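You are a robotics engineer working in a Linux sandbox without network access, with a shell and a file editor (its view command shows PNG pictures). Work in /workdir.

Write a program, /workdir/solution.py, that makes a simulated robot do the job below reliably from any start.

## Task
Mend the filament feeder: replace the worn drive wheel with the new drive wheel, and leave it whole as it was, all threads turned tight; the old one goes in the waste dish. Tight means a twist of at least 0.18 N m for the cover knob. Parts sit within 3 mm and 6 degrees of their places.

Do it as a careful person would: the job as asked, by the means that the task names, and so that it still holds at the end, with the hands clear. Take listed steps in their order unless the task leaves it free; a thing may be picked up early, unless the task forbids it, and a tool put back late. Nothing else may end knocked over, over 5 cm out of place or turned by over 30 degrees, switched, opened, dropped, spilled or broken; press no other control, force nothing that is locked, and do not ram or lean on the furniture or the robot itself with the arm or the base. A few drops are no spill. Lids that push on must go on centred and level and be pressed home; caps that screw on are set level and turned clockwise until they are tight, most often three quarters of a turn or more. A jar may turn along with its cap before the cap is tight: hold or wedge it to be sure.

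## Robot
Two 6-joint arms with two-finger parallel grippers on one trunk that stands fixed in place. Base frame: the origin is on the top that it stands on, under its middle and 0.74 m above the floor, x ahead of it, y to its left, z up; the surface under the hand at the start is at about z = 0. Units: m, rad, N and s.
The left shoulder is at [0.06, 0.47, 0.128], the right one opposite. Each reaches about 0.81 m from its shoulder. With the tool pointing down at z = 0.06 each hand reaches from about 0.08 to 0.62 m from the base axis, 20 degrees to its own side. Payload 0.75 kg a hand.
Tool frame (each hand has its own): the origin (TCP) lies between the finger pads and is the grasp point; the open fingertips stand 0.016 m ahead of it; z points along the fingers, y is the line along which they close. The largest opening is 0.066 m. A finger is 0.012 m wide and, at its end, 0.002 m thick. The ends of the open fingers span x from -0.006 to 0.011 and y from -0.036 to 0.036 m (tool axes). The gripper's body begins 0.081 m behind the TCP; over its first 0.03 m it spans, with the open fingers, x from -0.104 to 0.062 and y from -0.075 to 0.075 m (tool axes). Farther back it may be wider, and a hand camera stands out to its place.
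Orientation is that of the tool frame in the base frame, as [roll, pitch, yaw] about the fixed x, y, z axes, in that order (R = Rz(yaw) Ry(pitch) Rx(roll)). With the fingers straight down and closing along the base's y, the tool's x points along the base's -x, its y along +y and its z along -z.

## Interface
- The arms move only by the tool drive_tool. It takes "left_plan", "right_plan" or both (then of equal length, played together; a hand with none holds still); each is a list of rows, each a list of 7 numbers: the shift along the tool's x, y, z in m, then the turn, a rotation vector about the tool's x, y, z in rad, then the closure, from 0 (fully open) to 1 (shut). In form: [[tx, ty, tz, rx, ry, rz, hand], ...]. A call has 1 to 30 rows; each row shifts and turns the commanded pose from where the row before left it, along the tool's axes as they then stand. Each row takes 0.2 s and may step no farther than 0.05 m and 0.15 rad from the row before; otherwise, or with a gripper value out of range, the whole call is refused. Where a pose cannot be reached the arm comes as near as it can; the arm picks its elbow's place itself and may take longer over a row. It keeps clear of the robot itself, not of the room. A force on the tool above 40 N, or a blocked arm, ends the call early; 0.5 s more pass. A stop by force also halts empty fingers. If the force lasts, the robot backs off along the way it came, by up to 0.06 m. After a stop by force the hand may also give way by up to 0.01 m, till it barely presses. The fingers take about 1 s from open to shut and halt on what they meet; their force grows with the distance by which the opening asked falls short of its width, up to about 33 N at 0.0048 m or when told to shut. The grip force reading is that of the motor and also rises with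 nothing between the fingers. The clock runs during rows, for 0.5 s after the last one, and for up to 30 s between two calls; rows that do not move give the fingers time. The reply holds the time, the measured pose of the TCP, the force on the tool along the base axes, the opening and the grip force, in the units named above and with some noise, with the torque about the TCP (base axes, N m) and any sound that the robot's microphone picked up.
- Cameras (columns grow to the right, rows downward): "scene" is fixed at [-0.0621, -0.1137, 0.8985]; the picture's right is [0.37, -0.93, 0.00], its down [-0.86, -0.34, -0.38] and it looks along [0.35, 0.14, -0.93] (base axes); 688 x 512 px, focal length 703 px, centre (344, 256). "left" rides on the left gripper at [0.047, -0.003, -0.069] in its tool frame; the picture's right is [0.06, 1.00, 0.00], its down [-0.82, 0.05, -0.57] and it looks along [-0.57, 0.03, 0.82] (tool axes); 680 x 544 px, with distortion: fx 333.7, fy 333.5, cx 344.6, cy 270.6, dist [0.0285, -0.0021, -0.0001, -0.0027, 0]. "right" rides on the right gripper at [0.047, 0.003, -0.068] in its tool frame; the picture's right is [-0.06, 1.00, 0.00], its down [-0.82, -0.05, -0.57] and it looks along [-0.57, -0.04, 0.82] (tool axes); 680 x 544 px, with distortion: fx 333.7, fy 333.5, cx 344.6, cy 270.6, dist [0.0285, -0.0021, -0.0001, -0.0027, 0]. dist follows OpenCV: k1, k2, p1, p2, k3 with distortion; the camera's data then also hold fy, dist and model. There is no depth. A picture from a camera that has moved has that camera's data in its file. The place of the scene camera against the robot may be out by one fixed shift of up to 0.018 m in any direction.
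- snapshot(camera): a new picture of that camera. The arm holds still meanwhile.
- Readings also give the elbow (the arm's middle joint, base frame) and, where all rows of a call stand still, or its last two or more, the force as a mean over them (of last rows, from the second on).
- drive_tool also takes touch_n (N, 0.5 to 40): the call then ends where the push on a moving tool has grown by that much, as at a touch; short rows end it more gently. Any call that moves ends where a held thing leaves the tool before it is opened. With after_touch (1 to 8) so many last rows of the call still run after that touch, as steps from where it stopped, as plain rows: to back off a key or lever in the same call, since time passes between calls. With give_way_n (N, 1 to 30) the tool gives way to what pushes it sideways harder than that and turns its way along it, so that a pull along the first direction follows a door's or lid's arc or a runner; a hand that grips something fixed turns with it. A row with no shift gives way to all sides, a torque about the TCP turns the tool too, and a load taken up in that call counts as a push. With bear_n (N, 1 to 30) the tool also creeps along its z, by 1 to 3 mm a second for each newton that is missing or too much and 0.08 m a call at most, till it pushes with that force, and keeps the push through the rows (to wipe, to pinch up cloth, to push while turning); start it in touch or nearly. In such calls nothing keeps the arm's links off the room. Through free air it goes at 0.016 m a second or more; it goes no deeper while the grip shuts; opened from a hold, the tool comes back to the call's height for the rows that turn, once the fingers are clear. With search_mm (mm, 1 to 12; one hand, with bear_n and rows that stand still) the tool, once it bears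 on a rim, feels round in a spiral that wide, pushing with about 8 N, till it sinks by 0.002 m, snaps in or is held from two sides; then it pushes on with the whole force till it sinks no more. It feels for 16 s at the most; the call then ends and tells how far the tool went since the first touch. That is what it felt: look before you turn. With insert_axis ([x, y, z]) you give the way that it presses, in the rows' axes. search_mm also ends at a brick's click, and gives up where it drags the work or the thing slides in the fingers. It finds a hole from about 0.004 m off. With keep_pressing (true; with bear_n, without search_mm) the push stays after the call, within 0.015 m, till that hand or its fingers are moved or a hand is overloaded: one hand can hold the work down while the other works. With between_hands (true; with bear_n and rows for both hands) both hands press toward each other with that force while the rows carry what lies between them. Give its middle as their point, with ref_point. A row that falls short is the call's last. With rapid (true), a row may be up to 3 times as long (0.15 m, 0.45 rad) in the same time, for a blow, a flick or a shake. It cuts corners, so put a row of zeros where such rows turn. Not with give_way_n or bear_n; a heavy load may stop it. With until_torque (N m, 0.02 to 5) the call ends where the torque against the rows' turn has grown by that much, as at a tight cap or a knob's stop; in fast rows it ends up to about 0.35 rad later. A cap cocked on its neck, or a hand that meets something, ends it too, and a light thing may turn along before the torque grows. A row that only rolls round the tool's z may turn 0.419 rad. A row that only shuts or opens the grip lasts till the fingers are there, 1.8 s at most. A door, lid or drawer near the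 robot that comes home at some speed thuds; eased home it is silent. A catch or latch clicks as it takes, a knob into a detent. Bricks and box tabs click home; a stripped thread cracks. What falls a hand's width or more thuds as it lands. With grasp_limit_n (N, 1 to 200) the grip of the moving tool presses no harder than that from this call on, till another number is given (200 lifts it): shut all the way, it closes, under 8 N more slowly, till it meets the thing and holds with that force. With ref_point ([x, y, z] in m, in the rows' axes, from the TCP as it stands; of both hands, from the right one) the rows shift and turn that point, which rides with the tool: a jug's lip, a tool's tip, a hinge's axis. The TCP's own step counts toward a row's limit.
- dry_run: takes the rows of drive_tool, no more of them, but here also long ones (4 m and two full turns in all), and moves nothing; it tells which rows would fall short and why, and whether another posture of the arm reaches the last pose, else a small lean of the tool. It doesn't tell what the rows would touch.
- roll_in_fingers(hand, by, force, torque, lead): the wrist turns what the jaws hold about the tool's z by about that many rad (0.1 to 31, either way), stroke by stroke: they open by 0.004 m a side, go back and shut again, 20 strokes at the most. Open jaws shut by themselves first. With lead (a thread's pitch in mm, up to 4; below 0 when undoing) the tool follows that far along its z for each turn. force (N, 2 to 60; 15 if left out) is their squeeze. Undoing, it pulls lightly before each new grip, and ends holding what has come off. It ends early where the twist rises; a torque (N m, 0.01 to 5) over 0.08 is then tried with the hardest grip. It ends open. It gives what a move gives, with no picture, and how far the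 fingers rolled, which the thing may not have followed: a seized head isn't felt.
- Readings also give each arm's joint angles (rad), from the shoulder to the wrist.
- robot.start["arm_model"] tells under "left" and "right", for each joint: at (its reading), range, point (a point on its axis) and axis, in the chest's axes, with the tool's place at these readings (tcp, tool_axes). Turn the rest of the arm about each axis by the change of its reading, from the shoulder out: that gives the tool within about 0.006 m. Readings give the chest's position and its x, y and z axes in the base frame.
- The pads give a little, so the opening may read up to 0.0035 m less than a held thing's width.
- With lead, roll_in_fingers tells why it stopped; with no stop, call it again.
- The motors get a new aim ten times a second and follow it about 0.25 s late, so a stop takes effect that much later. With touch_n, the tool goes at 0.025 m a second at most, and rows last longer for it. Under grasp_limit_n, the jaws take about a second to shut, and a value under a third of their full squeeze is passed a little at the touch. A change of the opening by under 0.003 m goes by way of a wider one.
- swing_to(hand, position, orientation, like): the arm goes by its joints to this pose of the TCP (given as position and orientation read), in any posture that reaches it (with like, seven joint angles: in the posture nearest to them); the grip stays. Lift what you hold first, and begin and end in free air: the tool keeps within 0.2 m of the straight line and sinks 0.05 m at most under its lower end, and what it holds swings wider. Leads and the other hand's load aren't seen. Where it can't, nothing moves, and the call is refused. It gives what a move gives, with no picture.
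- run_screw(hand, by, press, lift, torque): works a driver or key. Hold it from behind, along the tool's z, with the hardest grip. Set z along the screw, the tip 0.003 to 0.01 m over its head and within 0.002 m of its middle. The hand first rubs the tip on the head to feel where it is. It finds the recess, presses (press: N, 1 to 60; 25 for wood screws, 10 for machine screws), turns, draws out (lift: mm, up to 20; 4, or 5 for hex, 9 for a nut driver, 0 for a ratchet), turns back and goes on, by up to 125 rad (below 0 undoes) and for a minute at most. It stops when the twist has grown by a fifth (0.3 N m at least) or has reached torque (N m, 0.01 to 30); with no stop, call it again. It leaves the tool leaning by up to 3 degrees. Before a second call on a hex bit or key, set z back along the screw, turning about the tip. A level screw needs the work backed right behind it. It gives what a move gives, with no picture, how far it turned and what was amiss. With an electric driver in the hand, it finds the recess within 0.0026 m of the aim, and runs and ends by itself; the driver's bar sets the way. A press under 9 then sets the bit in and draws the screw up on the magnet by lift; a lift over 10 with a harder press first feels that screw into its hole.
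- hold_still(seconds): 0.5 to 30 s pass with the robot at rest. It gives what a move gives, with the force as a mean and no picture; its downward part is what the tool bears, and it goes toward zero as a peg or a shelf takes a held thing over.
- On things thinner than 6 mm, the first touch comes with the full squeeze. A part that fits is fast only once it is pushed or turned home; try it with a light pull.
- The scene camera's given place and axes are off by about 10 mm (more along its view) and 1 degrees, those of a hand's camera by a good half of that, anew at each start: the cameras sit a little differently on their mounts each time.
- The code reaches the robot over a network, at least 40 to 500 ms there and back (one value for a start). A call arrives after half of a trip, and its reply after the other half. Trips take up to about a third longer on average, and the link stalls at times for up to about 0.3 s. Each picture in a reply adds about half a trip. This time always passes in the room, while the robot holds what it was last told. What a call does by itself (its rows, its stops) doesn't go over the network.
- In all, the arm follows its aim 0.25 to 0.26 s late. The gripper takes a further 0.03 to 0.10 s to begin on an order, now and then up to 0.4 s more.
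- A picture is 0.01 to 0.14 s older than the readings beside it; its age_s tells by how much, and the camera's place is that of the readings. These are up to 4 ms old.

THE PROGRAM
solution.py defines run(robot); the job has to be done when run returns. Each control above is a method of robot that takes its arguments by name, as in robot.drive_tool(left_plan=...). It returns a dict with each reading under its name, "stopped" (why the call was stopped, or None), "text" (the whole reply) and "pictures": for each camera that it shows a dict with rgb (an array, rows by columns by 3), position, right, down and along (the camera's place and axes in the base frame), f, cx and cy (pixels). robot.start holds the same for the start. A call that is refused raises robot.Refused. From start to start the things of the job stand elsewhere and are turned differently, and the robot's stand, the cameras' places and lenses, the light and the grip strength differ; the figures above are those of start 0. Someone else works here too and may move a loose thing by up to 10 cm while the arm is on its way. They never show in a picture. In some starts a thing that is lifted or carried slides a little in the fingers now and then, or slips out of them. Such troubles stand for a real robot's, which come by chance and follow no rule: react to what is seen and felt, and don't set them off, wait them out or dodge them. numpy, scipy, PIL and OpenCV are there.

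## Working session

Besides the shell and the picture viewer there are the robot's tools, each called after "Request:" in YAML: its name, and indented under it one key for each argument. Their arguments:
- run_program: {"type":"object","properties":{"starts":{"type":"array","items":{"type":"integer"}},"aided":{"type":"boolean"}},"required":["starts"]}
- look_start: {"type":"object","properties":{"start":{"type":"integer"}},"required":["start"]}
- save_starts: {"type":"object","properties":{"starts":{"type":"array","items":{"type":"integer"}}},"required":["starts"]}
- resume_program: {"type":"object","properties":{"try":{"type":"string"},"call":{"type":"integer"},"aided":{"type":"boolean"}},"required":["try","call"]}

Start 0 reads:
time_s: 0.0
left_position: [0.3499, 0.2303, 0.2544]
left_orientation: [3.133, -0.009, -3.142]
left_force: [0.4, 0.1, 0.2]
left_torque: [0.01, -0.04, -0.04]
left_gripper_width: 0.066
left_grasp_force: 0.0
left_joint angles: [0.691, 0.07, 0.0, 1.398, 0.0, 1.686, 0.689]
left_elbow: [0.122, 0.419, 0.4231]
right_position: [0.3379, -0.1059, 0.2302]
right_orientation: [-3.134, -0.005, -3.14]
right_force: [0.5, 0.3, -1.0]
right_torque: [-0.01, -0.02, 0.0]
right_gripper_width: 0.066
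right_grasp_force: 0.0
right_joint angles: [0.92, 0.367, 0.0, 1.059, 0.0, 1.724, 0.916]
right_elbow: [0.159, -0.34, 0.387]
chest position: [0.0001, 0.0001, 0.128]
chest axes: [[1.0, -0.0002, 0.0], [0.0002, 1.0, 0.0], [0.0, 0.0, 1.0]]
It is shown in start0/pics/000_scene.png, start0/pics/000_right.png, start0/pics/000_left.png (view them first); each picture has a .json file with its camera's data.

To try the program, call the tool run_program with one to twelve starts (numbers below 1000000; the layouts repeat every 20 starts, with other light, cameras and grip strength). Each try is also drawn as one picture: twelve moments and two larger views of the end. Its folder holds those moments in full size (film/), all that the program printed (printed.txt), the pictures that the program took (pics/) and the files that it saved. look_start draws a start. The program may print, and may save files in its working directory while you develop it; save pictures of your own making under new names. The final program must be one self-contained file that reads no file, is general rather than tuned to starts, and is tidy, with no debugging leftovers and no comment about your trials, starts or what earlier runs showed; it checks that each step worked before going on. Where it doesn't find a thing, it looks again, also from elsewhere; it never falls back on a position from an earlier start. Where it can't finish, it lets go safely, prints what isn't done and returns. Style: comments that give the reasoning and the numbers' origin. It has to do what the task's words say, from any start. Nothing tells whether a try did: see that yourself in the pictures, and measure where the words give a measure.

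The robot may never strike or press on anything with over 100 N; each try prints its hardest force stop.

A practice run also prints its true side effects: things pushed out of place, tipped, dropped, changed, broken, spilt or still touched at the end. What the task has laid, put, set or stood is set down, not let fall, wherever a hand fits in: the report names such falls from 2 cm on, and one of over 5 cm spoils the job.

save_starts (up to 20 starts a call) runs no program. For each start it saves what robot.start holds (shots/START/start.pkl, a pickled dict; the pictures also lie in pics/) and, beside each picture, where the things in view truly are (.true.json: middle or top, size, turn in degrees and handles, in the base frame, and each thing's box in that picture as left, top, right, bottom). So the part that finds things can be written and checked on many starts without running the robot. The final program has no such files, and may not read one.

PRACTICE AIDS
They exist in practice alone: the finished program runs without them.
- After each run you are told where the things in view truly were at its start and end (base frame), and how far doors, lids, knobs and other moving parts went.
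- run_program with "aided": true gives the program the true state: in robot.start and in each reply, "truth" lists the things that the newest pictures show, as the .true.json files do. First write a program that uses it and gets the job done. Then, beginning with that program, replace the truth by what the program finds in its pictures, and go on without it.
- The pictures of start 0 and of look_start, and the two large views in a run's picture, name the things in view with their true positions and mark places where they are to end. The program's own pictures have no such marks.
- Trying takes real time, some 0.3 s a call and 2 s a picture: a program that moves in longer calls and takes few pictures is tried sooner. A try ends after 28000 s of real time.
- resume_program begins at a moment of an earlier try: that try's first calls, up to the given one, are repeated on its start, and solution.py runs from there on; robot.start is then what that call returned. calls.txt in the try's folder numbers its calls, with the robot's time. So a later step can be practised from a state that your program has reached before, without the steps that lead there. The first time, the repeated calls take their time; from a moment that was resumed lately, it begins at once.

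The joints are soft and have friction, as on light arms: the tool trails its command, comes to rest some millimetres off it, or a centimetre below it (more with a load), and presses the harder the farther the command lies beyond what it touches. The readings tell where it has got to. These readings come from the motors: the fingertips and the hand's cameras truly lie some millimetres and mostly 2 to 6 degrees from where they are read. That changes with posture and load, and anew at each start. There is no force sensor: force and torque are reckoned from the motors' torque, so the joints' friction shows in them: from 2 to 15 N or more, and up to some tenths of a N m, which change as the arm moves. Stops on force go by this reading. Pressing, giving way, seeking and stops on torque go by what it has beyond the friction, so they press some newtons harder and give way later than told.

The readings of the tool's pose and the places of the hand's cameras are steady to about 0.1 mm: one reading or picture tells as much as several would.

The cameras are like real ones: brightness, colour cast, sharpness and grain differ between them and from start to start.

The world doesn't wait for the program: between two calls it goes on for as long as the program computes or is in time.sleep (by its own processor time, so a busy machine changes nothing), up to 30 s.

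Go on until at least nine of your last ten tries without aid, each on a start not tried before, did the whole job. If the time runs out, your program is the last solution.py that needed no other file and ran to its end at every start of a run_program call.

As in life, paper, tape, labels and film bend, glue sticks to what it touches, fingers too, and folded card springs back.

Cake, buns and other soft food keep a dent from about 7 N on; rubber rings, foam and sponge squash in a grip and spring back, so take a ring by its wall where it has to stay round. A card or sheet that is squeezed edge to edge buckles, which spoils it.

```bash
cd /workdir; ls -laR . | head -50; cat start0/pics/*.json; nproc; free -g; python3 -c "import cv2, scipy, numpy; print(cv2.__version__, scipy.__version__, numpy.__version__)"
```

```text
.:
total 16
drwxr-xr-x  4 agent agent 4096 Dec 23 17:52 .
drwxr-xr-x 22 root  root  4096 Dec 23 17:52 ..
drwxr-xr-x  2 agent agent 4096 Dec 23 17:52 pics
drwxr-xr-x  3 agent agent 4096 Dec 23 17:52 start0

./pics:
total 8
drwxr-xr-x 2 agent agent 4096 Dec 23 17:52 .
drwxr-xr-x 4 agent agent 4096 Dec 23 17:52 ..

./start0:
total 12
drwxr-xr-x 3 agent agent 4096 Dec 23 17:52 .
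drwxr-xr-x 4 agent agent 4096 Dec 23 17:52 ..
drwxr-xr-x 2 agent agent 4096 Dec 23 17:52 pics

./start0/pics:
total 1484
drwxr-xr-x 2 agent agent   4096 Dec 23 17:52 .
drwxr-xr-x 3 agent agent   4096 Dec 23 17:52 ..
-rw-r--r-- 1 agent agent    277 Jan  1  1970 000_left.json
-rw-r--r-- 1 agent agent 511499 Jan  1  1970 000_left.png
-rw-r--r-- 1 agent agent    278 Jan  1  1970 000_right.json
-rw-r--r-- 1 agent agent 465112 Jan  1  1970 000_right.png
-rw-r--r-- 1 agent agent    197 Jan  1  1970 000_scene.json
-rw-r--r-- 1 agent agent 518397 Jan  1  1970 000_scene.png
{"position": [0.3032, 0.2269, 0.3236], "right": [-0.0602, 0.9981, 0.0091], "down": [0.822, 0.0445, 0.5678], "along": [0.5664, 0.0417, -0.8231], "f": 333.7, "cx": 344.6, "cy": 270.6, "fy": 333.5, "dist": [0.0285, -0.0021, -0.0001, -0.0027, 0], "model": "radial", "age_s": 0.046}{"position": [0.2911, -0.1025, 0.2985], "right": [0.0575, 0.9984, -0.0081], "down": [0.82, -0.0425, 0.5708], "along": [0.5696, -0.0394, -0.821], "f": 333.7, "cx": 344.6, "cy": 270.6, "fy": 333.5, "dist": [0.0285, -0.0021, -0.0001, -0.0027, 0], "model": "radial", "age_s": 0.046}{"position": [-0.0621, -0.1137, 0.8985], "right": [0.3715, -0.9284, 0.0], "down": [-0.8596, -0.344, -0.3778], "along": [0.3507, 0.1403, -0.9259], "f": 703.4, "cx": 344.0, "cy": 256.0, "age_s": 0.1}2
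               total        used        free      shared  buff/cache   available
Mem:               3           0           3           0           0           3
Swap:              0           0           0
4.12.0 1.16.1 2.3.5
```

View /workdir/start0/pics/000_scene.png

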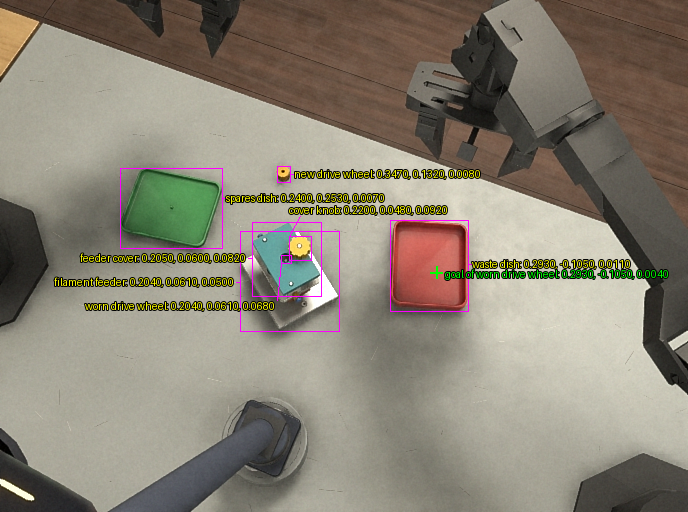

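View /workdir/start0/pics/000_right.png

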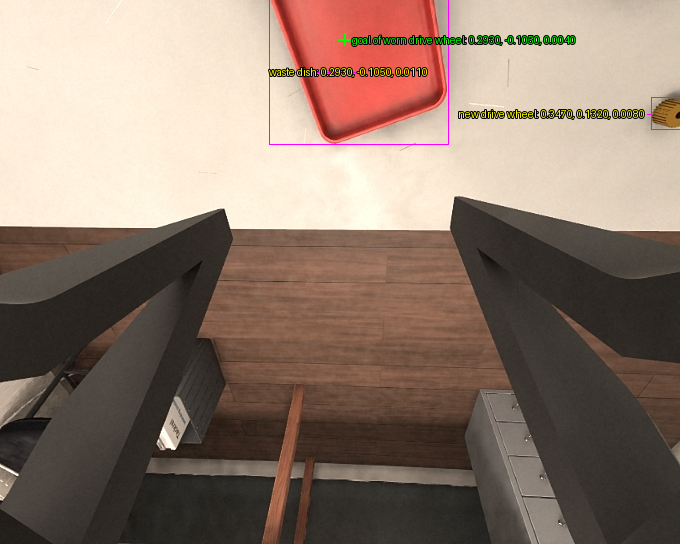

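View /workdir/start0/pics/000_left.png

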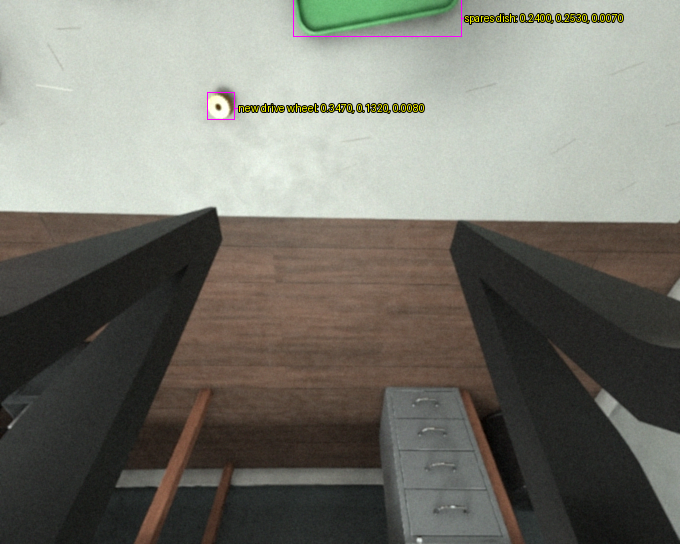

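Request:
save_starts:
  starts: [0,1,2,3,4,5,6,7,8,9,10,11,12,13,14,15,16,17,18,19]

```text
shots/0: start.pkl, pics/000_scene.true.json, pics/000_right.true.json, pics/000_left.true.json
shots/1: start.pkl, pics/000_scene.true.json, pics/000_right.true.json, pics/000_left.true.json
shots/2: start.pkl, pics/000_scene.true.json, pics/000_right.true.json, pics/000_left.true.json
shots/3: start.pkl, pics/000_scene.true.json, pics/000_right.true.json, pics/000_left.true.json
shots/4: start.pkl, pics/000_scene.true.json, pics/000_right.true.json, pics/000_left.true.json
shots/5: start.pkl, pics/000_scene.true.json, pics/000_right.true.json, pics/000_left.true.json
shots/6: start.pkl, pics/000_scene.true.json, pics/000_right.true.json, pics/000_left.true.json
shots/7: start.pkl, pics/000_scene.true.json, pics/000_right.true.json, pics/000_left.true.json
shots/8: start.pkl, pics/000_scene.true.json, pics/000_right.true.json, pics/000_left.true.json
shots/9: start.pkl, pics/000_scene.true.json, pics/000_right.true.json, pics/000_left.true.json
shots/10: start.pkl, pics/000_scene.true.json, pics/000_right.true.json, pics/000_left.true.json
shots/11: start.pkl, pics/000_scene.true.json, pics/000_right.true.json, pics/000_left.true.json
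shots/12: start.pkl, pics/000_scene.true.json, pics/000_right.true.json, pics/000_left.true.json
shots/13: start.pkl, pics/000_scene.true.json, pics/000_right.true.json, pics/000_left.true.json
shots/14: start.pkl, pics/000_scene.true.json, pics/000_right.true.json, pics/000_left.true.json
shots/15: start.pkl, pics/000_scene.true.json, pics/000_right.true.json, pics/000_left.true.json
shots/16: start.pkl, pics/000_scene.true.json, pics/000_right.true.json, pics/000_left.true.json
shots/17: start.pkl, pics/000_scene.true.json, pics/000_right.true.json, pics/000_left.true.json
shots/18: start.pkl, pics/000_scene.true.json, pics/000_right.true.json, pics/000_left.true.json
shots/19: start.pkl, pics/000_scene.true.json, pics/000_right.true.json, pics/000_left.true.json
```

```bash
cd /workdir; cat shots/0/pics/000_scene.true.json; echo; python3 -c "
import pickle,pprint
d=pickle.load(open('shots/0/start.pkl','rb'))
for k,v in d.items():
    if k=='pictures':
        for c,p in v.items():
            print(c,{a:(b if a!='rgb' else b.shape) for a,b in p.items()})
    else: print(k, v)
"
python3 -c "
import json
for s in range(20):
    t=json.load(open(f'shots/{s}/pics/000_scene.true.json'))
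    print(s)
    for o in (t if isinstance(t,list) else t.get('things',t)): print('   ',o)
" | head -180
```

```text
{"time_s": 0.0, "things": [{"name": "filament feeder", "centre": [0.204, 0.061, 0.05], "size": [0.11, 0.09, 0.099], "yaw": 53.0, "tilt": 0, "foot_top_z": [0.0, 0.099], "box": [240, 231, 339, 331]}, {"name": "new drive wheel", "centre": [0.347, 0.132, 0.008], "size": [0.018, 0.018, 0.015], "yaw": 132.0, "tilt": 0, "foot_top_z": [0.0, 0.015], "box": [277, 166, 290, 182]}, {"name": "feeder cover", "centre": [0.205, 0.06, 0.082], "size": [0.08, 0.052, 0.008], "yaw": 53.0, "tilt": 0, "foot_top_z": [0.078, 0.086], "box": [252, 222, 321, 296]}, {"name": "cover knob", "centre": [0.22, 0.048, 0.092], "size": [0.027, 0.027, 0.013], "yaw": 53.0, "tilt": 0, "foot_top_z": [0.086, 0.099], "box": [289, 236, 311, 260]}, {"name": "worn drive wheel", "centre": [0.204, 0.061, 0.068], "size": [0.018, 0.018, 0.015], "yaw": 53.0, "tilt": 0, "foot_top_z": [0.06, 0.075], "box": [281, 255, 291, 263]}, {"name": "waste", "top": [0.293, -0.105, 0.004], "size": [0.114, 0.094], "yaw": 18.0}, {"name": "waste dish", "centre": [0.293, -0.105, 0.011], "size": [0.12, 0.1, 0.022], "yaw": 18.0, "tilt": 0, "foot_top_z": [0.0, 0.022], "box": [390, 220, 468, 311]}, {"name": "spares dish", "centre": [0.24, 0.253, 0.007], "size": [0.12, 0.1, 0.013], "yaw": 99.0, "tilt": 0, "foot_top_z": [0.0, 0.013], "box": [120, 168, 222, 248]}]}
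stopped None
text time_s: 0.0
left_position: [0.3499, 0.2303, 0.2544]
left_orientation: [3.133, -0.009, -3.142]
left_force: [0.4, 0.1, 0.2]
left_torque: [0.01, -0.04, -0.04]
left_gripper_width: 0.066
left_grasp_force: 0.0
left_joint angles: [0.691, 0.07, 0.0, 1.398, 0.0, 1.686, 0.689]
left_elbow: [0.122, 0.419, 0.4231]
right_position: [0.3379, -0.1059, 0.2302]
right_orientation: [-3.134, -0.005, -3.14]
right_force: [0.5, 0.3, -1.0]
right_torque: [-0.01, -0.02, 0.0]
right_gripper_width: 0.066
right_grasp_force: 0.0
right_joint angles: [0.92, 0.367, 0.0, 1.059, 0.0, 1.724, 0.916]
right_elbow: [0.159, -0.34, 0.387]
chest position: [0.0001, 0.0001, 0.128]
chest axes: [[1.0, -0.0002, 0.0], [0.0002, 1.0, 0.0], [0.0, 0.0, 1.0]]
time_s 0.0
left_position [0.3499, 0.2303, 0.2544]
left_orientation [3.133, -0.009, -3.142]
left_force [0.4, 0.1, 0.2]
left_torque [0.01, -0.04, -0.04]
left_gripper_width 0.066
left_grasp_force 0.0
left_joint angles [0.691, 0.07, 0.0, 1.398, 0.0, 1.686, 0.689]
left_elbow [0.122, 0.419, 0.4231]
right_position [0.3379, -0.1059, 0.2302]
right_orientation [-3.134, -0.005, -3.14]
right_force [0.5, 0.3, -1.0]
right_torque [-0.01, -0.02, 0.0]
right_gripper_width 0.066
right_grasp_force 0.0
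right_joint angles [0.92, 0.367, 0.0, 1.059, 0.0, 1.724, 0.916]
right_elbow [0.159, -0.34, 0.387]
chest position [0.0001, 0.0001, 0.128]
chest axes [[1.0, -0.0002, 0.0], [0.0002, 1.0, 0.0], [0.0, 0.0, 1.0]]
scene {'position': array([-0.0621, -0.1137,  0.8985]), 'right': array([ 0.3715, -0.9284,  0.    ]), 'down': array([-0.8596, -0.344 , -0.3778]), 'along': array([ 0.3507,  0.1403, -0.9259]), 'f': 703.4, 'cx': 344.0, 'cy': 256.0, 'age_s': 0.1, 'rgb': (512, 688, 3)}
right {'position': array([ 0.2911, -0.1025,  0.2985]), 'right': array([ 0.0575,  0.9984, -0.0081]), 'down': array([ 0.82  , -0.0425,  0.5708]), 'along': array([ 0.5696, -0.0394, -0.821 ]), 'f': 333.7, 'cx': 344.6, 'cy': 270.6, 'fy': 333.5, 'dist': array([ 0.0285, -0.0021, -0.0001, -0.0027,  0.    ]), 'model': 'radial', 'age_s': 0.046, 'rgb': (544, 680, 3)}
left {'position': array([0.3032, 0.2269, 0.3236]), 'right': array([-0.0602,  0.9981,  0.0091]), 'down': array([0.822 , 0.0445, 0.5678]), 'along': array([ 0.5664,  0.0417, -0.8231]), 'f': 333.7, 'cx': 344.6, 'cy': 270.6, 'fy': 333.5, 'dist': array([ 0.0285, -0.0021, -0.0001, -0.0027,  0.    ]), 'model': 'radial', 'age_s': 0.046, 'rgb': (544, 680, 3)}
arm_model {'left': {'at': [0.69132, 0.06912, 0.0, 1.39871, -0.00017, 1.68651, 0.6901], 'range': [[-3.05433, 3.05433], [-1.81514, 1.22173], [0.0, 0.0], [0.03491, 3.10669], [-3.05433, 3.05433], [-1.8326, 2.19911], [-3.05433, 3.05433]], 'point': [[0.06, 0.47, -0.048], [0.06, 0.47, 0.0], [0.06, 0.47, 0.0], [0.1217, 0.4189, 0.2952], [0.275, 0.2921, 0.3158], [0.3516, 0.2286, 0.326], [0.3506, 0.2295, 0.2213]], 'axis': [[0.0, 0.0, -1.0], [0.6376, 0.7704, 0.0], [0.0, 0.0, 0.0], [0.6376, 0.7704, 0.0], [-0.7663, 0.6342, -0.1027], [0.6376, 0.7704, 0.0001], [0.0098, -0.0082, 0.9999]], 'slides': [False, False, False, False, False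, False, False], 'tcp': [0.3497, 0.2303, 0.1263], 'tool_axes': [[-1.0, 0.0004, 0.009], [0.0005, 1.0, 0.0082], [-0.009, 0.0082, -0.9999]]}, 'right': {'at': [0.91926, 0.36634, 0.0, 1.05994, 0.00017, 1.72508, 0.917], 'range': [[-3.05433, 3.05433], [-1.81514, 1.22173], [0.0, 0.0], [0.03491, 3.10669], [-3.05433, 3.05433], [-1.8326, 2.19911], [-3.05433, 3.05433]], 'point': [[0.06, -0.47, -0.048], [0.06, -0.47, 0.0], [0.06, -0.47, 0.0], [0.1589, -0.3403, 0.2588], [0.2789, -0.183, 0.2876], [0.3389, -0.1043, 0.302], [0.3383, -0.1051, 0.1973]], 'axis': [[0.0, 0.0, 1.0], [-0.7951, 0.6064, 0.0], [0.0, 0.0, 0.0], [-0.7951, 0.6064, 0.0], [0.6001, 0.7868, 0.144], [-0.7951, 0.6064, 0.0002], [-0.0061, -0.0077, -1.0]], 'slides': [False, False, False, False, False, False, False], 'tcp': [0.3378, -0.1058, 0.1023], 'tool_axes': [[-1.0, -0.0014, 0.0053], [-0.0015, 1.0, -0.0076], [-0.0053, -0.0077, -1.0]]}}
0
    {'name': 'filament feeder', 'centre': [0.204, 0.061, 0.05], 'size': [0.11, 0.09, 0.099], 'yaw': 53.0, 'tilt': 0, 'foot_top_z': [0.0, 0.099], 'box': [240, 231, 339, 331]}
    {'name': 'new drive wheel', 'centre': [0.347, 0.132, 0.008], 'size': [0.018, 0.018, 0.015], 'yaw': 132.0, 'tilt': 0, 'foot_top_z': [0.0, 0.015], 'box': [277, 166, 290, 182]}
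    {'name': 'feeder cover', 'centre': [0.205, 0.06, 0.082], 'size': [0.08, 0.052, 0.008], 'yaw': 53.0, 'tilt': 0, 'foot_top_z': [0.078, 0.086], 'box': [252, 222, 321, 296]}
    {'name': 'cover knob', 'centre': [0.22, 0.048, 0.092], 'size': [0.027, 0.027, 0.013], 'yaw': 53.0, 'tilt': 0, 'foot_top_z': [0.086, 0.099], 'box': [289, 236, 311, 260]}
    {'name': 'worn drive wheel', 'centre': [0.204, 0.061, 0.068], 'size': [0.018, 0.018, 0.015], 'yaw': 53.0, 'tilt': 0, 'foot_top_z': [0.06, 0.075], 'box': [281, 255, 291, 263]}
    {'name': 'waste', 'top': [0.293, -0.105, 0.004], 'size': [0.114, 0.094], 'yaw': 18.0}
    {'name': 'waste dish', 'centre': [0.293, -0.105, 0.011], 'size': [0.12, 0.1, 0.022], 'yaw': 18.0, 'tilt': 0, 'foot_top_z': [0.0, 0.022], 'box': [390, 220, 468, 311]}
    {'name': 'spares dish', 'centre': [0.24, 0.253, 0.007], 'size': [0.12, 0.1, 0.013], 'yaw': 99.0, 'tilt': 0, 'foot_top_z': [0.0, 0.013], 'box': [120, 168, 222, 248]}
1
    {'name': 'filament feeder', 'centre': [0.211, -0.014, 0.05], 'size': [0.11, 0.09, 0.099], 'yaw': 120.0, 'tilt': 0, 'foot_top_z': [0.0, 0.099], 'box': [281, 231, 364, 322]}
    {'name': 'new drive wheel', 'centre': [0.227, 0.134, 0.008], 'size': [0.018, 0.018, 0.015], 'yaw': 85.0, 'tilt': 0, 'foot_top_z': [0.0, 0.015], 'box': [229, 329, 244, 344]}
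    {'name': 'feeder cover', 'centre': [0.212, -0.013, 0.082], 'size': [0.08, 0.052, 0.008], 'yaw': 120.0, 'tilt': 0, 'foot_top_z': [0.078, 0.086], 'box': [292, 226, 348, 292]}
    {'name': 'cover knob', 'centre': [0.228, -0.004, 0.092], 'size': [0.027, 0.027, 0.013], 'yaw': 120.0, 'tilt': 0, 'foot_top_z': [0.086, 0.099], 'box': [296, 240, 317, 262]}
    {'name': 'worn drive wheel', 'centre': [0.211, -0.014, 0.068], 'size': [0.018, 0.018, 0.015], 'yaw': 120.0, 'tilt': 0, 'foot_top_z': [0.06, 0.075], 'box': [317, 255, 326, 262]}
    {'name': 'waste', 'top': [0.269, -0.185, 0.004], 'size': [0.114, 0.094], 'yaw': 72.0}
    {'name': 'waste dish', 'centre': [0.269, -0.185, 0.011], 'size': [0.12, 0.1, 0.022], 'yaw': 72.0, 'tilt': 0, 'foot_top_z': [0.0, 0.022], 'box': [334, 139, 428, 221]}
    {'name': 'spares dish', 'centre': [0.325, 0.2, 0.007], 'size': [0.12, 0.1, 0.013], 'yaw': 67.0, 'tilt': 0, 'foot_top_z': [0.0, 0.013], 'box': [108, 274, 205, 362]}
2
    {'name': 'filament feeder', 'centre': [0.209, -0.031, 0.05], 'size': [0.11, 0.09, 0.099], 'yaw': 59.0, 'tilt': 0, 'foot_top_z': [0.0, 0.099], 'box': [385, 258, 471, 347]}
    {'name': 'new drive wheel', 'centre': [0.064, 0.184, 0.008], 'size': [0.018, 0.018, 0.015], 'yaw': 18.0, 'tilt': 0, 'foot_top_z': [0.0, 0.015], 'box': [344, 158, 356, 172]}
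    {'name': 'feeder cover', 'centre': [0.21, -0.031, 0.082], 'size': [0.08, 0.052, 0.008], 'yaw': 59.0, 'tilt': 0, 'foot_top_z': [0.078, 0.086], 'box': [406, 265, 466, 330]}
    {'name': 'cover knob', 'centre': [0.226, -0.042, 0.092], 'size': [0.027, 0.027, 0.013], 'yaw': 59.0, 'tilt': 0, 'foot_top_z': [0.086, 0.099], 'box': [438, 295, 458, 315]}
    {'name': 'worn drive wheel', 'centre': [0.209, -0.031, 0.068], 'size': [0.018, 0.018, 0.015], 'yaw': 59.0, 'tilt': 0, 'foot_top_z': [0.06, 0.075], 'box': [431, 293, 439, 301]}
    {'name': 'waste', 'top': [0.192, -0.23, 0.004], 'size': [0.114, 0.094], 'yaw': 87.0}
    {'name': 'waste dish', 'centre': [0.192, -0.23, 0.011], 'size': [0.12, 0.1, 0.022], 'yaw': 87.0, 'tilt': 0, 'foot_top_z': [0.0, 0.022], 'box': [372, 387, 446, 477]}
    {'name': 'spares dish', 'centre': [0.213, 0.242, 0.007], 'size': [0.12, 0.1, 0.013], 'yaw': 97.0, 'tilt': 0, 'foot_top_z': [0.0, 0.013], 'box': [410, 104, 474, 175]}
3
    {'name': 'filament feeder', 'centre': [0.167, -0.008, 0.05], 'size': [0.11, 0.09, 0.099], 'yaw': 99.0, 'tilt': 0, 'foot_top_z': [0.0, 0.099], 'box': [354, 230, 411, 305]}
    {'name': 'new drive wheel', 'centre': [0.274, 0.238, 0.008], 'size': [0.018, 0.018, 0.015], 'yaw': -49.0, 'tilt': 0, 'foot_top_z': [0.0, 0.015], 'box': [458, 136, 470, 149]}
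    {'name': 'feeder cover', 'centre': [0.168, -0.008, 0.082], 'size': [0.08, 0.052, 0.008], 'yaw': 99.0, 'tilt': 0, 'foot_top_z': [0.078, 0.086], 'box': [369, 234, 405, 288]}
    {'name': 'cover knob', 'centre': [0.188, -0.005, 0.092], 'size': [0.027, 0.027, 0.013], 'yaw': 99.0, 'tilt': 0, 'foot_top_z': [0.086, 0.099], 'box': [391, 249, 410, 269]}
    {'name': 'worn drive wheel', 'centre': [0.167, -0.008, 0.068], 'size': [0.018, 0.018, 0.015], 'yaw': 99.0, 'tilt': 0, 'foot_top_z': [0.06, 0.075], 'box': [382, 257, 390, 264]}
    {'name': 'waste', 'top': [0.155, -0.229, 0.004], 'size': [0.114, 0.094], 'yaw': 75.0}
    {'name': 'waste dish', 'centre': [0.155, -0.229, 0.011], 'size': [0.12, 0.1, 0.022], 'yaw': 75.0, 'tilt': 0, 'foot_top_z': [0.0, 0.022], 'box': [310, 361, 397, 458]}
    {'name': 'spares dish', 'centre': [0.145, 0.211, 0.007], 'size': [0.12, 0.1, 0.013], 'yaw': 107.0, 'tilt': 0, 'foot_top_z': [0.0, 0.013], 'box': [354, 110, 421, 182]}
4
    {'name': 'filament feeder', 'centre': [0.148, 0.016, 0.05], 'size': [0.11, 0.09, 0.099], 'yaw': 72.0, 'tilt': 0, 'foot_top_z': [0.0, 0.099], 'box': [235, 136, 339, 241]}
    {'name': 'new drive wheel', 'centre': [0.15, -0.103, 0.008], 'size': [0.018, 0.018, 0.015], 'yaw': 180.0, 'tilt': 0, 'foot_top_z': [0.0, 0.015], 'box': [358, 225, 372, 240]}
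    {'name': 'feeder cover', 'centre': [0.149, 0.015, 0.082], 'size': [0.08, 0.052, 0.008], 'yaw': 72.0, 'tilt': 0, 'foot_top_z': [0.078, 0.086], 'box': [247, 139, 321, 215]}
    {'name': 'cover knob', 'centre': [0.167, 0.009, 0.092], 'size': [0.027, 0.027, 0.013], 'yaw': 72.0, 'tilt': 0, 'foot_top_z': [0.086, 0.099], 'box': [284, 153, 307, 177]}
    {'name': 'worn drive wheel', 'centre': [0.148, 0.016, 0.068], 'size': [0.018, 0.018, 0.015], 'yaw': 72.0, 'tilt': 0, 'foot_top_z': [0.06, 0.075], 'box': [278, 173, 288, 182]}
    {'name': 'waste', 'top': [0.199, -0.28, 0.004], 'size': [0.114, 0.094], 'yaw': 56.0}
    {'name': 'waste dish', 'centre': [0.199, -0.28, 0.011], 'size': [0.12, 0.1, 0.022], 'yaw': 56.0, 'tilt': 0, 'foot_top_z': [0.0, 0.022], 'box': [447, 215, 552, 325]}
    {'name': 'spares dish', 'centre': [0.144, 0.183, 0.007], 'size': [0.12, 0.1, 0.013], 'yaw': 62.0, 'tilt': 0, 'foot_top_z': [0.0, 0.013], 'box': [128, 72, 232, 180]}
5
    {'name': 'filament feeder', 'centre': [0.173, 0.004, 0.05], 'size': [0.11, 0.09, 0.099], 'yaw': -46.0, 'tilt': 0, 'foot_top_z': [0.0, 0.099], 'box': [368, 164, 461, 266]}
    {'name': 'new drive wheel', 'centre': [0.289, 0.028, 0.008], 'size': [0.018, 0.018, 0.015], 'yaw': -51.0, 'tilt': 0, 'foot_top_z': [0.0, 0.015], 'box': [353, 138, 367, 154]}
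    {'name': 'feeder cover', 'centre': [0.172, 0.003, 0.082], 'size': [0.08, 0.052, 0.008], 'yaw': -46.0, 'tilt': 0, 'foot_top_z': [0.078, 0.086], 'box': [388, 165, 452, 242]}
    {'name': 'cover knob', 'centre': [0.158, -0.01, 0.092], 'size': [0.027, 0.027, 0.013], 'yaw': -46.0, 'tilt': 0, 'foot_top_z': [0.086, 0.099], 'box': [424, 195, 448, 219]}
    {'name': 'worn drive wheel', 'centre': [0.173, 0.004, 0.068], 'size': [0.018, 0.018, 0.015], 'yaw': -46.0, 'tilt': 0, 'foot_top_z': [0.06, 0.075], 'box': [414, 198, 424, 208]}
    {'name': 'waste', 'top': [0.226, 0.223, 0.004], 'size': [0.114, 0.094], 'yaw': -111.0}
    {'name': 'waste dish', 'centre': [0.226, 0.223, 0.011], 'size': [0.12, 0.1, 0.022], 'yaw': -111.0, 'tilt': 0, 'foot_top_z': [0.0, 0.022], 'box': [197, 208, 294, 291]}
    {'name': 'spares dish', 'centre': [0.197, -0.247, 0.007], 'size': [0.12, 0.1, 0.013], 'yaw': -53.0, 'tilt': 0, 'foot_top_z': [0.0, 0.013], 'box': [525, 68, 628, 174]}
    {'name': 'cloth tray', 'centre': [0.388, 0.675, 0.013], 'size': [0.2, 0.2, 0.025], 'yaw': -90.0, 'tilt': 0, 'foot_top_z': [0.0, 0.025]}
6
    {'name': 'filament feeder', 'centre': [0.356, -0.095, 0.05], 'size': [0.11, 0.09, 0.099], 'yaw': 88.0, 'tilt': 0, 'foot_top_z': [0.0, 0.099], 'box': [483, 236, 574, 333]}
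    {'name': 'new drive wheel', 'centre': [0.234, 0.176, 0.008], 'size': [0.018, 0.018, 0.015], 'yaw': 68.0, 'tilt': 0, 'foot_top_z': [0.0, 0.015], 'box': [365, 130, 378, 145]}
    {'name': 'feeder cover', 'centre': [0.357, -0.095, 0.082], 'size': [0.08, 0.052, 0.008], 'yaw': 88.0, 'tilt': 0, 'foot_top_z': [0.078, 0.086], 'box': [513, 241, 575, 314]}
    {'name': 'cover knob', 'centre': [0.376, -0.096, 0.092], 'size': [0.027, 0.027, 0.013], 'yaw': 88.0, 'tilt': 0, 'foot_top_z': [0.086, 0.099], 'box': [548, 260, 573, 282]}
    {'name': 'worn drive wheel', 'centre': [0.356, -0.095, 0.068], 'size': [0.018, 0.018, 0.015], 'yaw': 88.0, 'tilt': 0, 'foot_top_z': [0.06, 0.075], 'box': [539, 273, 547, 282]}
    {'name': 'waste', 'top': [0.308, -0.247, 0.004], 'size': [0.114, 0.094], 'yaw': 54.0}
    {'name': 'waste dish', 'centre': [0.308, -0.247, 0.011], 'size': [0.12, 0.1, 0.022], 'yaw': 54.0, 'tilt': 0, 'foot_top_z': [0.0, 0.022], 'box': [496, 352, 589, 458]}
    {'name': 'spares dish', 'centre': [0.356, 0.165, 0.007], 'size': [0.12, 0.1, 0.013], 'yaw': 109.0, 'tilt': 0, 'foot_top_z': [0.0, 0.013], 'box': [403, 65, 506, 165]}
7
    {'name': 'filament feeder', 'centre': [0.214, -0.014, 0.05], 'size': [0.11, 0.09, 0.099], 'yaw': 118.0, 'tilt': 0, 'foot_top_z': [0.0, 0.099], 'box': [287, 225, 379, 302]}
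    {'name': 'new drive wheel', 'centre': [0.226, 0.235, 0.008], 'size': [0.018, 0.018, 0.015], 'yaw': -170.0, 'tilt': 0, 'foot_top_z': [0.0, 0.015], 'box': [165, 292, 179, 305]}
    {'name': 'feeder cover', 'centre': [0.215, -0.014, 0.082], 'size': [0.08, 0.052, 0.008], 'yaw': 118.0, 'tilt': 0, 'foot_top_z': [0.078, 0.086], 'box': [297, 211, 364, 276]}
< truncated lines 113-123 >
...75], 'box': [306, 272, 316, 281]}
    {'name': 'waste', 'top': [0.141, 0.213, 0.004], 'size': [0.114, 0.094], 'yaw': -89.0}
    {'name': 'waste dish', 'centre': [0.141, 0.213, 0.011], 'size': [0.12, 0.1, 0.022], 'yaw': -89.0, 'tilt': 0, 'foot_top_z': [0.0, 0.022], 'box': [282, 392, 360, 488]}
    {'name': 'spares dish', 'centre': [0.212, -0.3, 0.007], 'size': [0.12, 0.1, 0.013], 'yaw': -83.0, 'tilt': 0, 'foot_top_z': [0.0, 0.013], 'box': [225, 43, 301, 128]}
9
    {'name': 'filament feeder', 'centre': [0.346, -0.071, 0.05], 'size': [0.11, 0.09, 0.099], 'yaw': 90.0, 'tilt': 0, 'foot_top_z': [0.0, 0.099], 'box': [308, 144, 398, 223]}
    {'name': 'new drive wheel', 'centre': [0.157, 0.015, 0.008], 'size': [0.018, 0.018, 0.015], 'yaw': 85.0, 'tilt': 0, 'foot_top_z': [0.0, 0.015], 'box': [250, 283, 264, 298]}
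    {'name': 'feeder cover', 'centre': [0.347, -0.071, 0.082], 'size': [0.08, 0.052, 0.008], 'yaw': 90.0, 'tilt': 0, 'foot_top_z': [0.078, 0.086], 'box': [321, 138, 389, 191]}
    {'name': 'cover knob', 'centre': [0.367, -0.071, 0.092], 'size': [0.027, 0.027, 0.013], 'yaw': 90.0, 'tilt': 0, 'foot_top_z': [0.086, 0.099], 'box': [349, 137, 370, 159]}
    {'name': 'worn drive wheel', 'centre': [0.346, -0.071, 0.068], 'size': [0.018, 0.018, 0.015], 'yaw': 90.0, 'tilt': 0, 'foot_top_z': [0.06, 0.075], 'box': [350, 161, 359, 168]}
    {'name': 'waste', 'top': [0.232, -0.277, 0.004], 'size': [0.114, 0.094], 'yaw': 65.0}
    {'name': 'spares dish', 'centre': [0.329, 0.188, 0.007], 'size': [0.12, 0.1, 0.013], 'yaw': 80.0, 'tilt': 0, 'foot_top_z': [0.0, 0.013], 'box': [129, 104, 230, 191]}
    {'name': 'waste dish', 'centre': [0.232, -0.277, 0.011], 'size': [0.12, 0.1, 0.022], 'yaw': 65.0, 'tilt': 0, 'foot_top_z': [0.0, 0.022], 'box': [420, 245, 528, 349]}
10
    {'name': 'filament feeder', 'centre': [0.233, -0.06, 0.05], 'size': [0.11, 0.09, 0.099], 'yaw': 49.0, 'tilt': 0, 'foot_top_z': [0.0, 0.099], 'box': [310, 170, 412, 272]}
    {'name': 'new drive wheel', 'centre': [0.254, 0.157, 0.014], 'size': [0.018, 0.018, 0.015], 'yaw': -22.0, 'tilt': 0, 'foot_top_z': [0.006, 0.021], 'box': [196, 182, 211, 198]}
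    {'name': 'feeder cover', 'centre': [0.233, -0.061, 0.082], 'size': [0.08, 0.052, 0.008], 'yaw': 49.0, 'tilt': 0, 'foot_top_z': [0.078, 0.086], 'box': [327, 170, 401, 244]}
    {'name': 'cover knob', 'centre': [0.248, -0.074, 0.092], 'size': [0.027, 0.027, 0.013], 'yaw': 49.0, 'tilt': 0, 'foot_top_z': [0.086, 0.099], 'box': [365, 183, 387, 206]}
    {'name': 'worn drive wheel', 'centre': [0.233, -0.06, 0.068], 'size': [0.018, 0.018, 0.015], 'yaw': 49.0, 'tilt': 0, 'foot_top_z': [0.06, 0.075], 'box': [359, 203, 368, 212]}
    {'name': 'waste', 'top': [0.252, -0.237, 0.004], 'size': [0.114, 0.094], 'yaw': 82.0}
    {'name': 'spares dish', 'centre': [0.226, 0.142, 0.007], 'size': [0.12, 0.1, 0.013], 'yaw': 106.0, 'tilt': 0, 'foot_top_z': [0.0, 0.013], 'box': [164, 170, 261, 254]}
    {'name': 'waste dish', 'centre': [0.252, -0.237, 0.011], 'size': [0.12, 0.1, 0.022], 'yaw': 82.0, 'tilt': 0, 'foot_top_z': [0.0, 0.022], 'box': [442, 173, 542, 262]}
11
    {'name': 'filament feeder', 'centre': [0.326, 0.031, 0.05], 'size': [0.11, 0.09, 0.099], 'yaw': -50.0, 'tilt': 0, 'foot_top_z': [0.0, 0.099], 'box': [253, 163, 310, 236]}
    {'name': 'new drive wheel', 'centre': [0.29, -0.163, 0.008], 'size': [0.018, 0.018, 0.015], 'yaw': 20.0, 'tilt': 0, 'foot_top_z': [0.0, 0.015], 'box': [367, 140, 377, 152]}
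    {'name': 'feeder cover', 'centre': [0.325, 0.03, 0.082], 'size': [0.08, 0.052, 0.008], 'yaw': -50.0, 'tilt': 0, 'foot_top_z': [0.078, 0.086], 'box': [259, 165, 296, 215]}
    {'name': 'cover knob', 'centre': [0.31, 0.018, 0.092], 'size': [0.027, 0.027, 0.013], 'yaw': -50.0, 'tilt': 0, 'foot_top_z': [0.086, 0.099], 'box': [280, 180, 297, 198]}
    {'name': 'worn drive wheel', 'centre': [0.326, 0.031, 0.068], 'size': [0.018, 0.018, 0.015], 'yaw': -50.0, 'tilt': 0, 'foot_top_z': [0.06, 0.075]}
    {'name': 'waste', 'top': [0.13, 0.172, 0.004], 'size': [0.114, 0.094], 'yaw': -78.0}
    {'name': 'waste dish', 'centre': [0.13, 0.172, 0.011], 'size': [0.12, 0.1, 0.022], 'yaw': -78.0, 'tilt': 0, 'foot_top_z': [0.0, 0.022], 'box': [259, 294, 343, 382]}
    {'name': 'spares dish', 'centre': [0.174, -0.294, 0.007], 'size': [0.12, 0.1, 0.013], 'yaw': -112.0, 'tilt': 0, 'foot_top_z': [0.0, 0.013], 'box': [427, 106, 506, 174]}
12
    {'name': 'filament feeder', 'centre': [0.228, -0.024, 0.05], 'size': [0.11, 0.09, 0.099], 'yaw': 139.0, 'tilt': 0, 'foot_top_z': [0.0, 0.099], 'box': [302, 209, 360, 285]}
    {'name': 'new drive wheel', 'centre': [0.219, 0.183, 0.008], 'size': [0.018, 0.018, 0.015], 'yaw': 71.0, 'tilt': 0, 'foot_top_z': [0.0, 0.015], 'box': [226, 320, 238, 333]}
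    {'name': 'feeder cover', 'centre': [0.228, -0.023, 0.082], 'size': [0.08, 0.052, 0.008], 'yaw': 139.0, 'tilt': 0, 'foot_top_z': [0.078, 0.086], 'box': [312, 209, 349, 260]}
    {'name': 'cover knob', 'centre': [0.241, -0.008, 0.092], 'size': [0.027, 0.027, 0.013], 'yaw': 139.0, 'tilt': 0, 'foot_top_z': [0.086, 0.099], 'box': [309, 221, 327, 241]}
    {'name': 'waste', 'top': [0.302, -0.221, 0.004], 'size': [0.114, 0.094], 'yaw': 101.0}
    {'name': 'spares dish', 'centre': [0.309, 0.177, 0.007], 'size': [0.12, 0.1, 0.013], 'yaw': 77.0, 'tilt': 0, 'foot_top_z': [0.0, 0.013], 'box': [164, 244, 248, 321]}
    {'name': 'waste dish', 'centre': [0.302, -0.221, 0.011], 'size': [0.12, 0.1, 0.022], 'yaw': 101.0, 'tilt': 0, 'foot_top_z': [0.0, 0.022], 'box': [356, 122, 437, 197]}
13
    {'name': 'filament feeder', 'centre': [0.36, -0.088, 0.05], 'size': [0.11, 0.09, 0.099], 'yaw': 72.0, 'tilt': 0, 'foot_top_z': [0.0, 0.099], 'box': [385, 184, 480, 268]}
    {'name': 'new drive wheel', 'centre': [0.128, 0.223, 0.008], 'size': [0.018, 0.018, 0.015], 'yaw': 152.0, 'tilt': 0, 'foot_top_z': [0.0, 0.015], 'box': [161, 239, 176, 254]}
    {'name': 'feeder cover', 'centre': [0.361, -0.088, 0.082], 'size': [0.08, 0.052, 0.008], 'yaw': 72.0, 'tilt': 0, 'foot_top_z': [0.078, 0.086], 'box': [406, 169, 473, 234]}
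    {'name': 'cover knob', 'centre': [0.379, -0.094, 0.092], 'size': [0.027, 0.027, 0.013], 'yaw': 72.0, 'tilt': 0, 'foot_top_z': [0.086, 0.099], 'box': [440, 179, 461, 201]}
    {'name': 'worn drive wheel', 'centre': [0.36, -0.088, 0.068], 'size': [0.018, 0.018, 0.015], 'yaw': 72.0, 'tilt': 0, 'foot_top_z': [0.06, 0.075], 'box': [434, 199, 443, 205]}
    {'name': 'waste', 'top': [0.247, -0.253, 0.004], 'size': [0.114, 0.094], 'yaw': 68.0}
    {'name': 'spares dish', 'centre': [0.276, 0.187, 0.007], 'size': [0.12, 0.1, 0.013], 'yaw': 73.0, 'tilt': 0, 'foot_top_z': [0.0, 0.013], 'box': [198, 136, 293, 225]}
    {'name': 'waste dish', 'centre': [0.247, -0.253, 0.011], 'size': [0.12, 0.1, 0.022], 'yaw': 68.0, 'tilt': 0, 'foot_top_z': [0.0, 0.022], 'box': [446, 290, 553, 397]}
14
    {'name': 'filament feeder', 'centre': [0.277, -0.024, 0.05], 'size': [0.11, 0.09, 0.099], 'yaw': 58.0, 'tilt': 0, 'foot_top_z': [0.0, 0.099], 'box': [250, 220, 349, 304]}
    {'name': 'new drive wheel', 'centre': [0.125, 0.089, 0.008], 'size': [0.018, 0.018, 0.015], 'yaw': -76.0, 'tilt': 0, 'foot_top_z': [0.0, 0.015], 'box': [196, 347, 211, 362]}
    {'name': 'feeder cover', 'centre': [0.278, -0.025, 0.082], 'size': [0.08, 0.052, 0.008], 'yaw': 58.0, 'tilt': 0, 'foot_top_z': [0.078, 0.086], 'box': [262, 206, 333, 270]}
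    {'name': 'cover knob', 'centre': [0.295, -0.035, 0.092], 'size': [0.027, 0.027, 0.013], 'yaw': 58.0, 'tilt': 0, 'foot_top_z': [0.086, 0.099], 'box': [296, 213, 317, 235]}
    {'name': 'worn drive wheel', 'centre': [0.277, -0.024, 0.068], 'size': [0.018, 0.018, 0.015], 'yaw': 58.0, 'tilt': 0, 'foot_top_z': [0.06, 0.075], 'box': [292, 235, 302, 242]}
    {'name': 'waste', 'top': [0.321, -0.25, 0.004], 'size': [0.114, 0.094], 'yaw': 93.0}
    {'name': 'waste dish', 'centre': [0.321, -0.25, 0.011], 'size': [0.12, 0.1, 0.022], 'yaw': 93.0, 'tilt': 0, 'foot_top_z': [0.0, 0.022], 'box': [417, 206, 503, 278]}
    {'name': 'spares dish', 'centre': [0.273, 0.245, 0.007], 'size': [0.12, 0.1, 0.013], 'yaw': 113.0, 'tilt': 0, 'foot_top_z': [0.0, 0.013], 'box': [64, 201, 159, 284]}
15
    {'name': 'filament feeder', 'centre': [0.251, -0.042, 0.05], 'size': [0.11, 0.09, 0.099], 'yaw': 101.0, 'tilt': 0, 'foot_top_z': [0.0, 0.099], 'box': [217, 213, 322, 315]}
    {'name': 'new drive wheel', 'centre': [0.356, -0.071, 0.008], 'size': [0.018, 0.018, 0.015], 'yaw': 40.0, 'tilt': 0, 'foot_top_z': [0.0, 0.015], 'box': [240, 182, 255, 198]}
    {'name': 'feeder cover', 'centre': [0.252, -0.042, 0.082], 'size': [0.08, 0.052, 0.008], 'yaw': 101.0, 'tilt': 0, 'foot_top_z': [0.078, 0.086], 'box': [224, 212, 301, 286]}
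    {'name': 'cover knob', 'centre': [0.271, -0.038, 0.092], 'size': [0.027, 0.027, 0.013], 'yaw': 101.0, 'tilt': 0, 'foot_top_z': [0.086, 0.099], 'box': [239, 223, 262, 247]}
    {'name': 'worn drive wheel', 'centre': [0.251, -0.042, 0.068], 'size': [0.018, 0.018, 0.015], 'yaw': 101.0, 'tilt': 0, 'foot_top_z': [0.06, 0.075], 'box': [258, 245, 268, 253]}
    {'name': 'waste', 'top': [0.294, -0.251, 0.004], 'size': [0.114, 0.094], 'yaw': 82.0}
    {'name': 'spares dish', 'centre': [0.332, 0.169, 0.007], 'size': [0.12, 0.1, 0.013], 'yaw': 103.0, 'tilt': 0, 'foot_top_z': [0.0, 0.013], 'box': [47, 244, 159, 353]}
    {'name': 'waste dish', 'centre': [0.294, -0.251, 0.011], 'size': [0.12, 0.1, 0.022], 'yaw': 82.0, 'tilt': 0, 'foot_top_z': [0.0, 0.022], 'box': [329, 111, 433, 205]}
16
    {'name': 'filament feeder', 'centre': [0.229, -0.051, 0.05], 'size': [0.11, 0.09, 0.099], 'yaw': 39.0, 'tilt': 0, 'foot_top_z': [0.0, 0.099], 'box': [325, 198, 404, 290]}
    {'name': 'new drive wheel', 'centre': [0.339, 0.189, 0.008], 'size': [0.018, 0.018, 0.015], 'yaw': 176.0, 'tilt': 0, 'foot_top_z': [0.0, 0.015], 'box': [312, 61, 325, 77]}
    {'name': 'feeder cover', 'centre': [0.23, -0.052, 0.082], 'size': [0.08, 0.052, 0.008], 'yaw': 39.0, 'tilt': 0, 'foot_top_z': [0.078, 0.086], 'box': [341, 201, 393, 270]}
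    {'name': 'cover knob', 'centre': [0.242, -0.067, 0.092], 'size': [0.027, 0.027, 0.013], 'yaw': 39.0, 'tilt': 0, 'foot_top_z': [0.086, 0.099], 'box': [372, 226, 393, 249]}
    {'name': 'worn drive wheel', 'centre': [0.229, -0.051, 0.068], 'size': [0.018, 0.018, 0.015], 'yaw': 39.0, 'tilt': 0, 'foot_top_z': [0.06, 0.075], 'box': [361, 231, 371, 240]}
    {'name': 'waste', 'top': [0.25, -0.217, 0.004], 'size': [0.114, 0.094], 'yaw': 67.0}
    {'name': 'spares dish', 'centre': [0.231, 0.167, 0.007], 'size': [0.12, 0.1, 0.013], 'yaw': 61.0, 'tilt': 0, 'foot_top_z': [0.0, 0.013], 'box': [229, 80, 309, 171]}
    {'name': 'waste dish', 'centre': [0.25, -0.217, 0.011], 'size': [0.12, 0.1, 0.022], 'yaw': 67.0, 'tilt': 0, 'foot_top_z': [0.0, 0.022], 'box': [407, 277, 501, 379]}
17
    {'name': 'filament feeder', 'centre': [0.136, -0.071, 0.05], 'size': [0.11, 0.09, 0.099], 'yaw': 72.0, 'tilt': 0, 'foot_top_z': [0.0, 0.099], 'box': [269, 234, 345, 317]}
    {'name': 'new drive wheel', 'centre': [0.137, 0.093, 0.008], 'size': [0.018, 0.018, 0.015], 'yaw': 44.0, 'tilt': 0, 'foot_top_z': [0.0, 0.015], 'box': [296, 372, 309, 386]}
    {'name': 'feeder cover', 'centre': [0.137, -0.072, 0.082], 'size': [0.08, 0.052, 0.008], 'yaw': 72.0, 'tilt': 0, 'foot_top_z': [0.078, 0.086], 'box': [278, 230, 330, 289]}
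    {'name': 'cover knob', 'centre': [0.155, -0.078, 0.092], 'size': [0.027, 0.027, 0.013], 'yaw': 72.0, 'tilt': 0, 'foot_top_z': [0.086, 0.099], 'box': [282, 242, 301, 262]}
    {'name': 'worn drive wheel', 'centre': [0.136, -0.071, 0.068], 'size': [0.018, 0.018, 0.015], 'yaw': 72.0, 'tilt': 0, 'foot_top_z': [0.06, 0.075], 'box': [301, 256, 309, 262]}
    {'name': 'waste', 'top': [0.258, -0.227, 0.004], 'size': [0.114, 0.094], 'yaw': 103.0}
    {'name': 'waste dish', 'centre': [0.258, -0.227, 0.011], 'size': [0.12, 0.1, 0.022], 'yaw': 103.0, 'tilt': 0, 'foot_top_z': [0.0, 0.022], 'box': [203, 148, 273, 224]}
    {'name': 'green wiping cloth', 'centre': [0.294, -0.782, 0.023], 'corners': [[0.333, -0.887, 0.002], [0.311, -0.7, 0.045], [0.229, -0.703, 0.001], [0.293, -0.877, 0.008]], 'top_z': 0.069, 'own_corners': [[0.333, -0.887, 0.002], [0.329, -0.799, 0.001], [0.229, -0.703, 0.001], [0.321, -0.828, 0.024]], 'lies_open': 0.18}
    {'name': 'spares dish', 'centre': [0.259, 0.185, 0.007], 'size': [0.12, 0.1, 0.013], 'yaw': 118.0, 'tilt': 0, 'foot_top_z': [0.0, 0.013], 'box': [170, 391, 262, 493]}
18
    {'name': 'filament feeder', 'centre': [0.308, -0.013, 0.05], 'size': [0.11, 0.09, 0.099], 'yaw': 108.0, 'tilt': 0, 'foot_top_z': [0.0, 0.099], 'box': [387, 186, 486, 279]}
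    {'name': 'new drive wheel', 'centre': [0.28, 0.18, 0.014], 'size': [0.018, 0.018, 0.015], 'yaw': 58.0, 'tilt': 0, 'foot_top_z': [0.006, 0.021], 'box': [331, 135, 343, 151]}
    {'name': 'feeder cover', 'centre': [0.309, -0.012, 0.082], 'size': [0.08, 0.052, 0.008], 'yaw': 108.0, 'tilt': 0, 'foot_top_z': [0.078, 0.086], 'box': [408, 183, 482, 249]}
    {'name': 'cover knob', 'centre': [0.328, -0.007, 0.092], 'size': [0.027, 0.027, 0.013], 'yaw': 108.0, 'tilt': 0, 'foot_top_z': [0.086, 0.099], 'box': [443, 190, 465, 213]}
    {'name': 'worn drive wheel', 'centre': [0.308, -0.013, 0.068], 'size': [0.018, 0.018, 0.015], 'yaw': 108.0, 'tilt': 0, 'foot_top_z': [0.06, 0.075], 'box': [440, 212, 449, 220]}
    {'name': 'waste', 'top': [0.261, -0.168, 0.004], 'size': [0.114, 0.094], 'yaw': 88.0}
    {'name': 'spares dish', 'centre': [0.298, 0.14, 0.007], 'size': [0.12, 0.1, 0.013], 'yaw': 102.0, 'tilt': 0, 'foot_top_z': [0.0, 0.013], 'box': [313, 111, 414, 204]}
    {'name': 'waste dish', 'centre': [0.261, -0.168, 0.011], 'size': [0.12, 0.1, 0.022], 'yaw': 88.0, 'tilt': 0, 'foot_top_z': [0.0, 0.022], 'box': [431, 284, 540, 394]}
19
    {'name': 'filament feeder', 'centre': [0.367, -0.028, 0.05], 'size': [0.11, 0.09, 0.099], 'yaw': 122.0, 'tilt': 0, 'foot_top_z': [0.0, 0.099], 'box': [328, 175, 431, 260]}
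    {'name': 'new drive wheel', 'centre': [0.289, 0.228, 0.014], 'size': [0.018, 0.018, 0.015], 'yaw': -78.0, 'tilt': 0, 'foot_top_z': [0.006, 0.021], 'box': [184, 269, 200, 285]}
    {'name': 'feeder cover', 'centre': [0.368, -0.028, 0.082], 'size': [0.08, 0.052, 0.008], 'yaw': 122.0, 'tilt': 0, 'foot_top_z': [0.078, 0.086], 'box': [343, 159, 418, 227]}
    {'name': 'cover knob', 'centre': [0.385, -0.017, 0.092], 'size': [0.027, 0.027, 0.013], 'yaw': 122.0, 'tilt': 0, 'foot_top_z': [0.086, 0.099], 'box': [361, 166, 383, 190]}
    {'name': 'worn drive wheel', 'centre': [0.367, -0.028, 0.068], 'size': [0.018, 0.018, 0.015], 'yaw': 122.0, 'tilt': 0, 'foot_top_z': [0.06, 0.075], 'box': [376, 190, 386, 197]}
    {'name': 'waste', 'top': [0.3, -0.206, 0.004], 'size': [0.114, 0.094], 'yaw': 82.0}
    {'name': 'waste dish', 'centre': [0.3, -0.206, 0.011], 'size': [0.12, 0.1, 0.022], 'yaw': 82.0, 'tilt': 0, 'foot_top_z': [0.0, 0.022], 'box': [468, 210, 562, 290]}
```

```bash
cd /workdir; mkdir -p my; python3 -c "
import cv2,numpy as np
ims=[cv2.imread(f'shots/{s}/pics/000_scene.png') for s in range(20)]
for k in range(0,20,6):
    g=ims[k:k+6]
    while len(g)<6: g.append(np.zeros_like(ims[0]))
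    cv2.imwrite(f'my/m{k}.png',np.vstack([np.hstack(g[:3]),np.hstack(g[3:])]))
"
```

```text
(no output)
```

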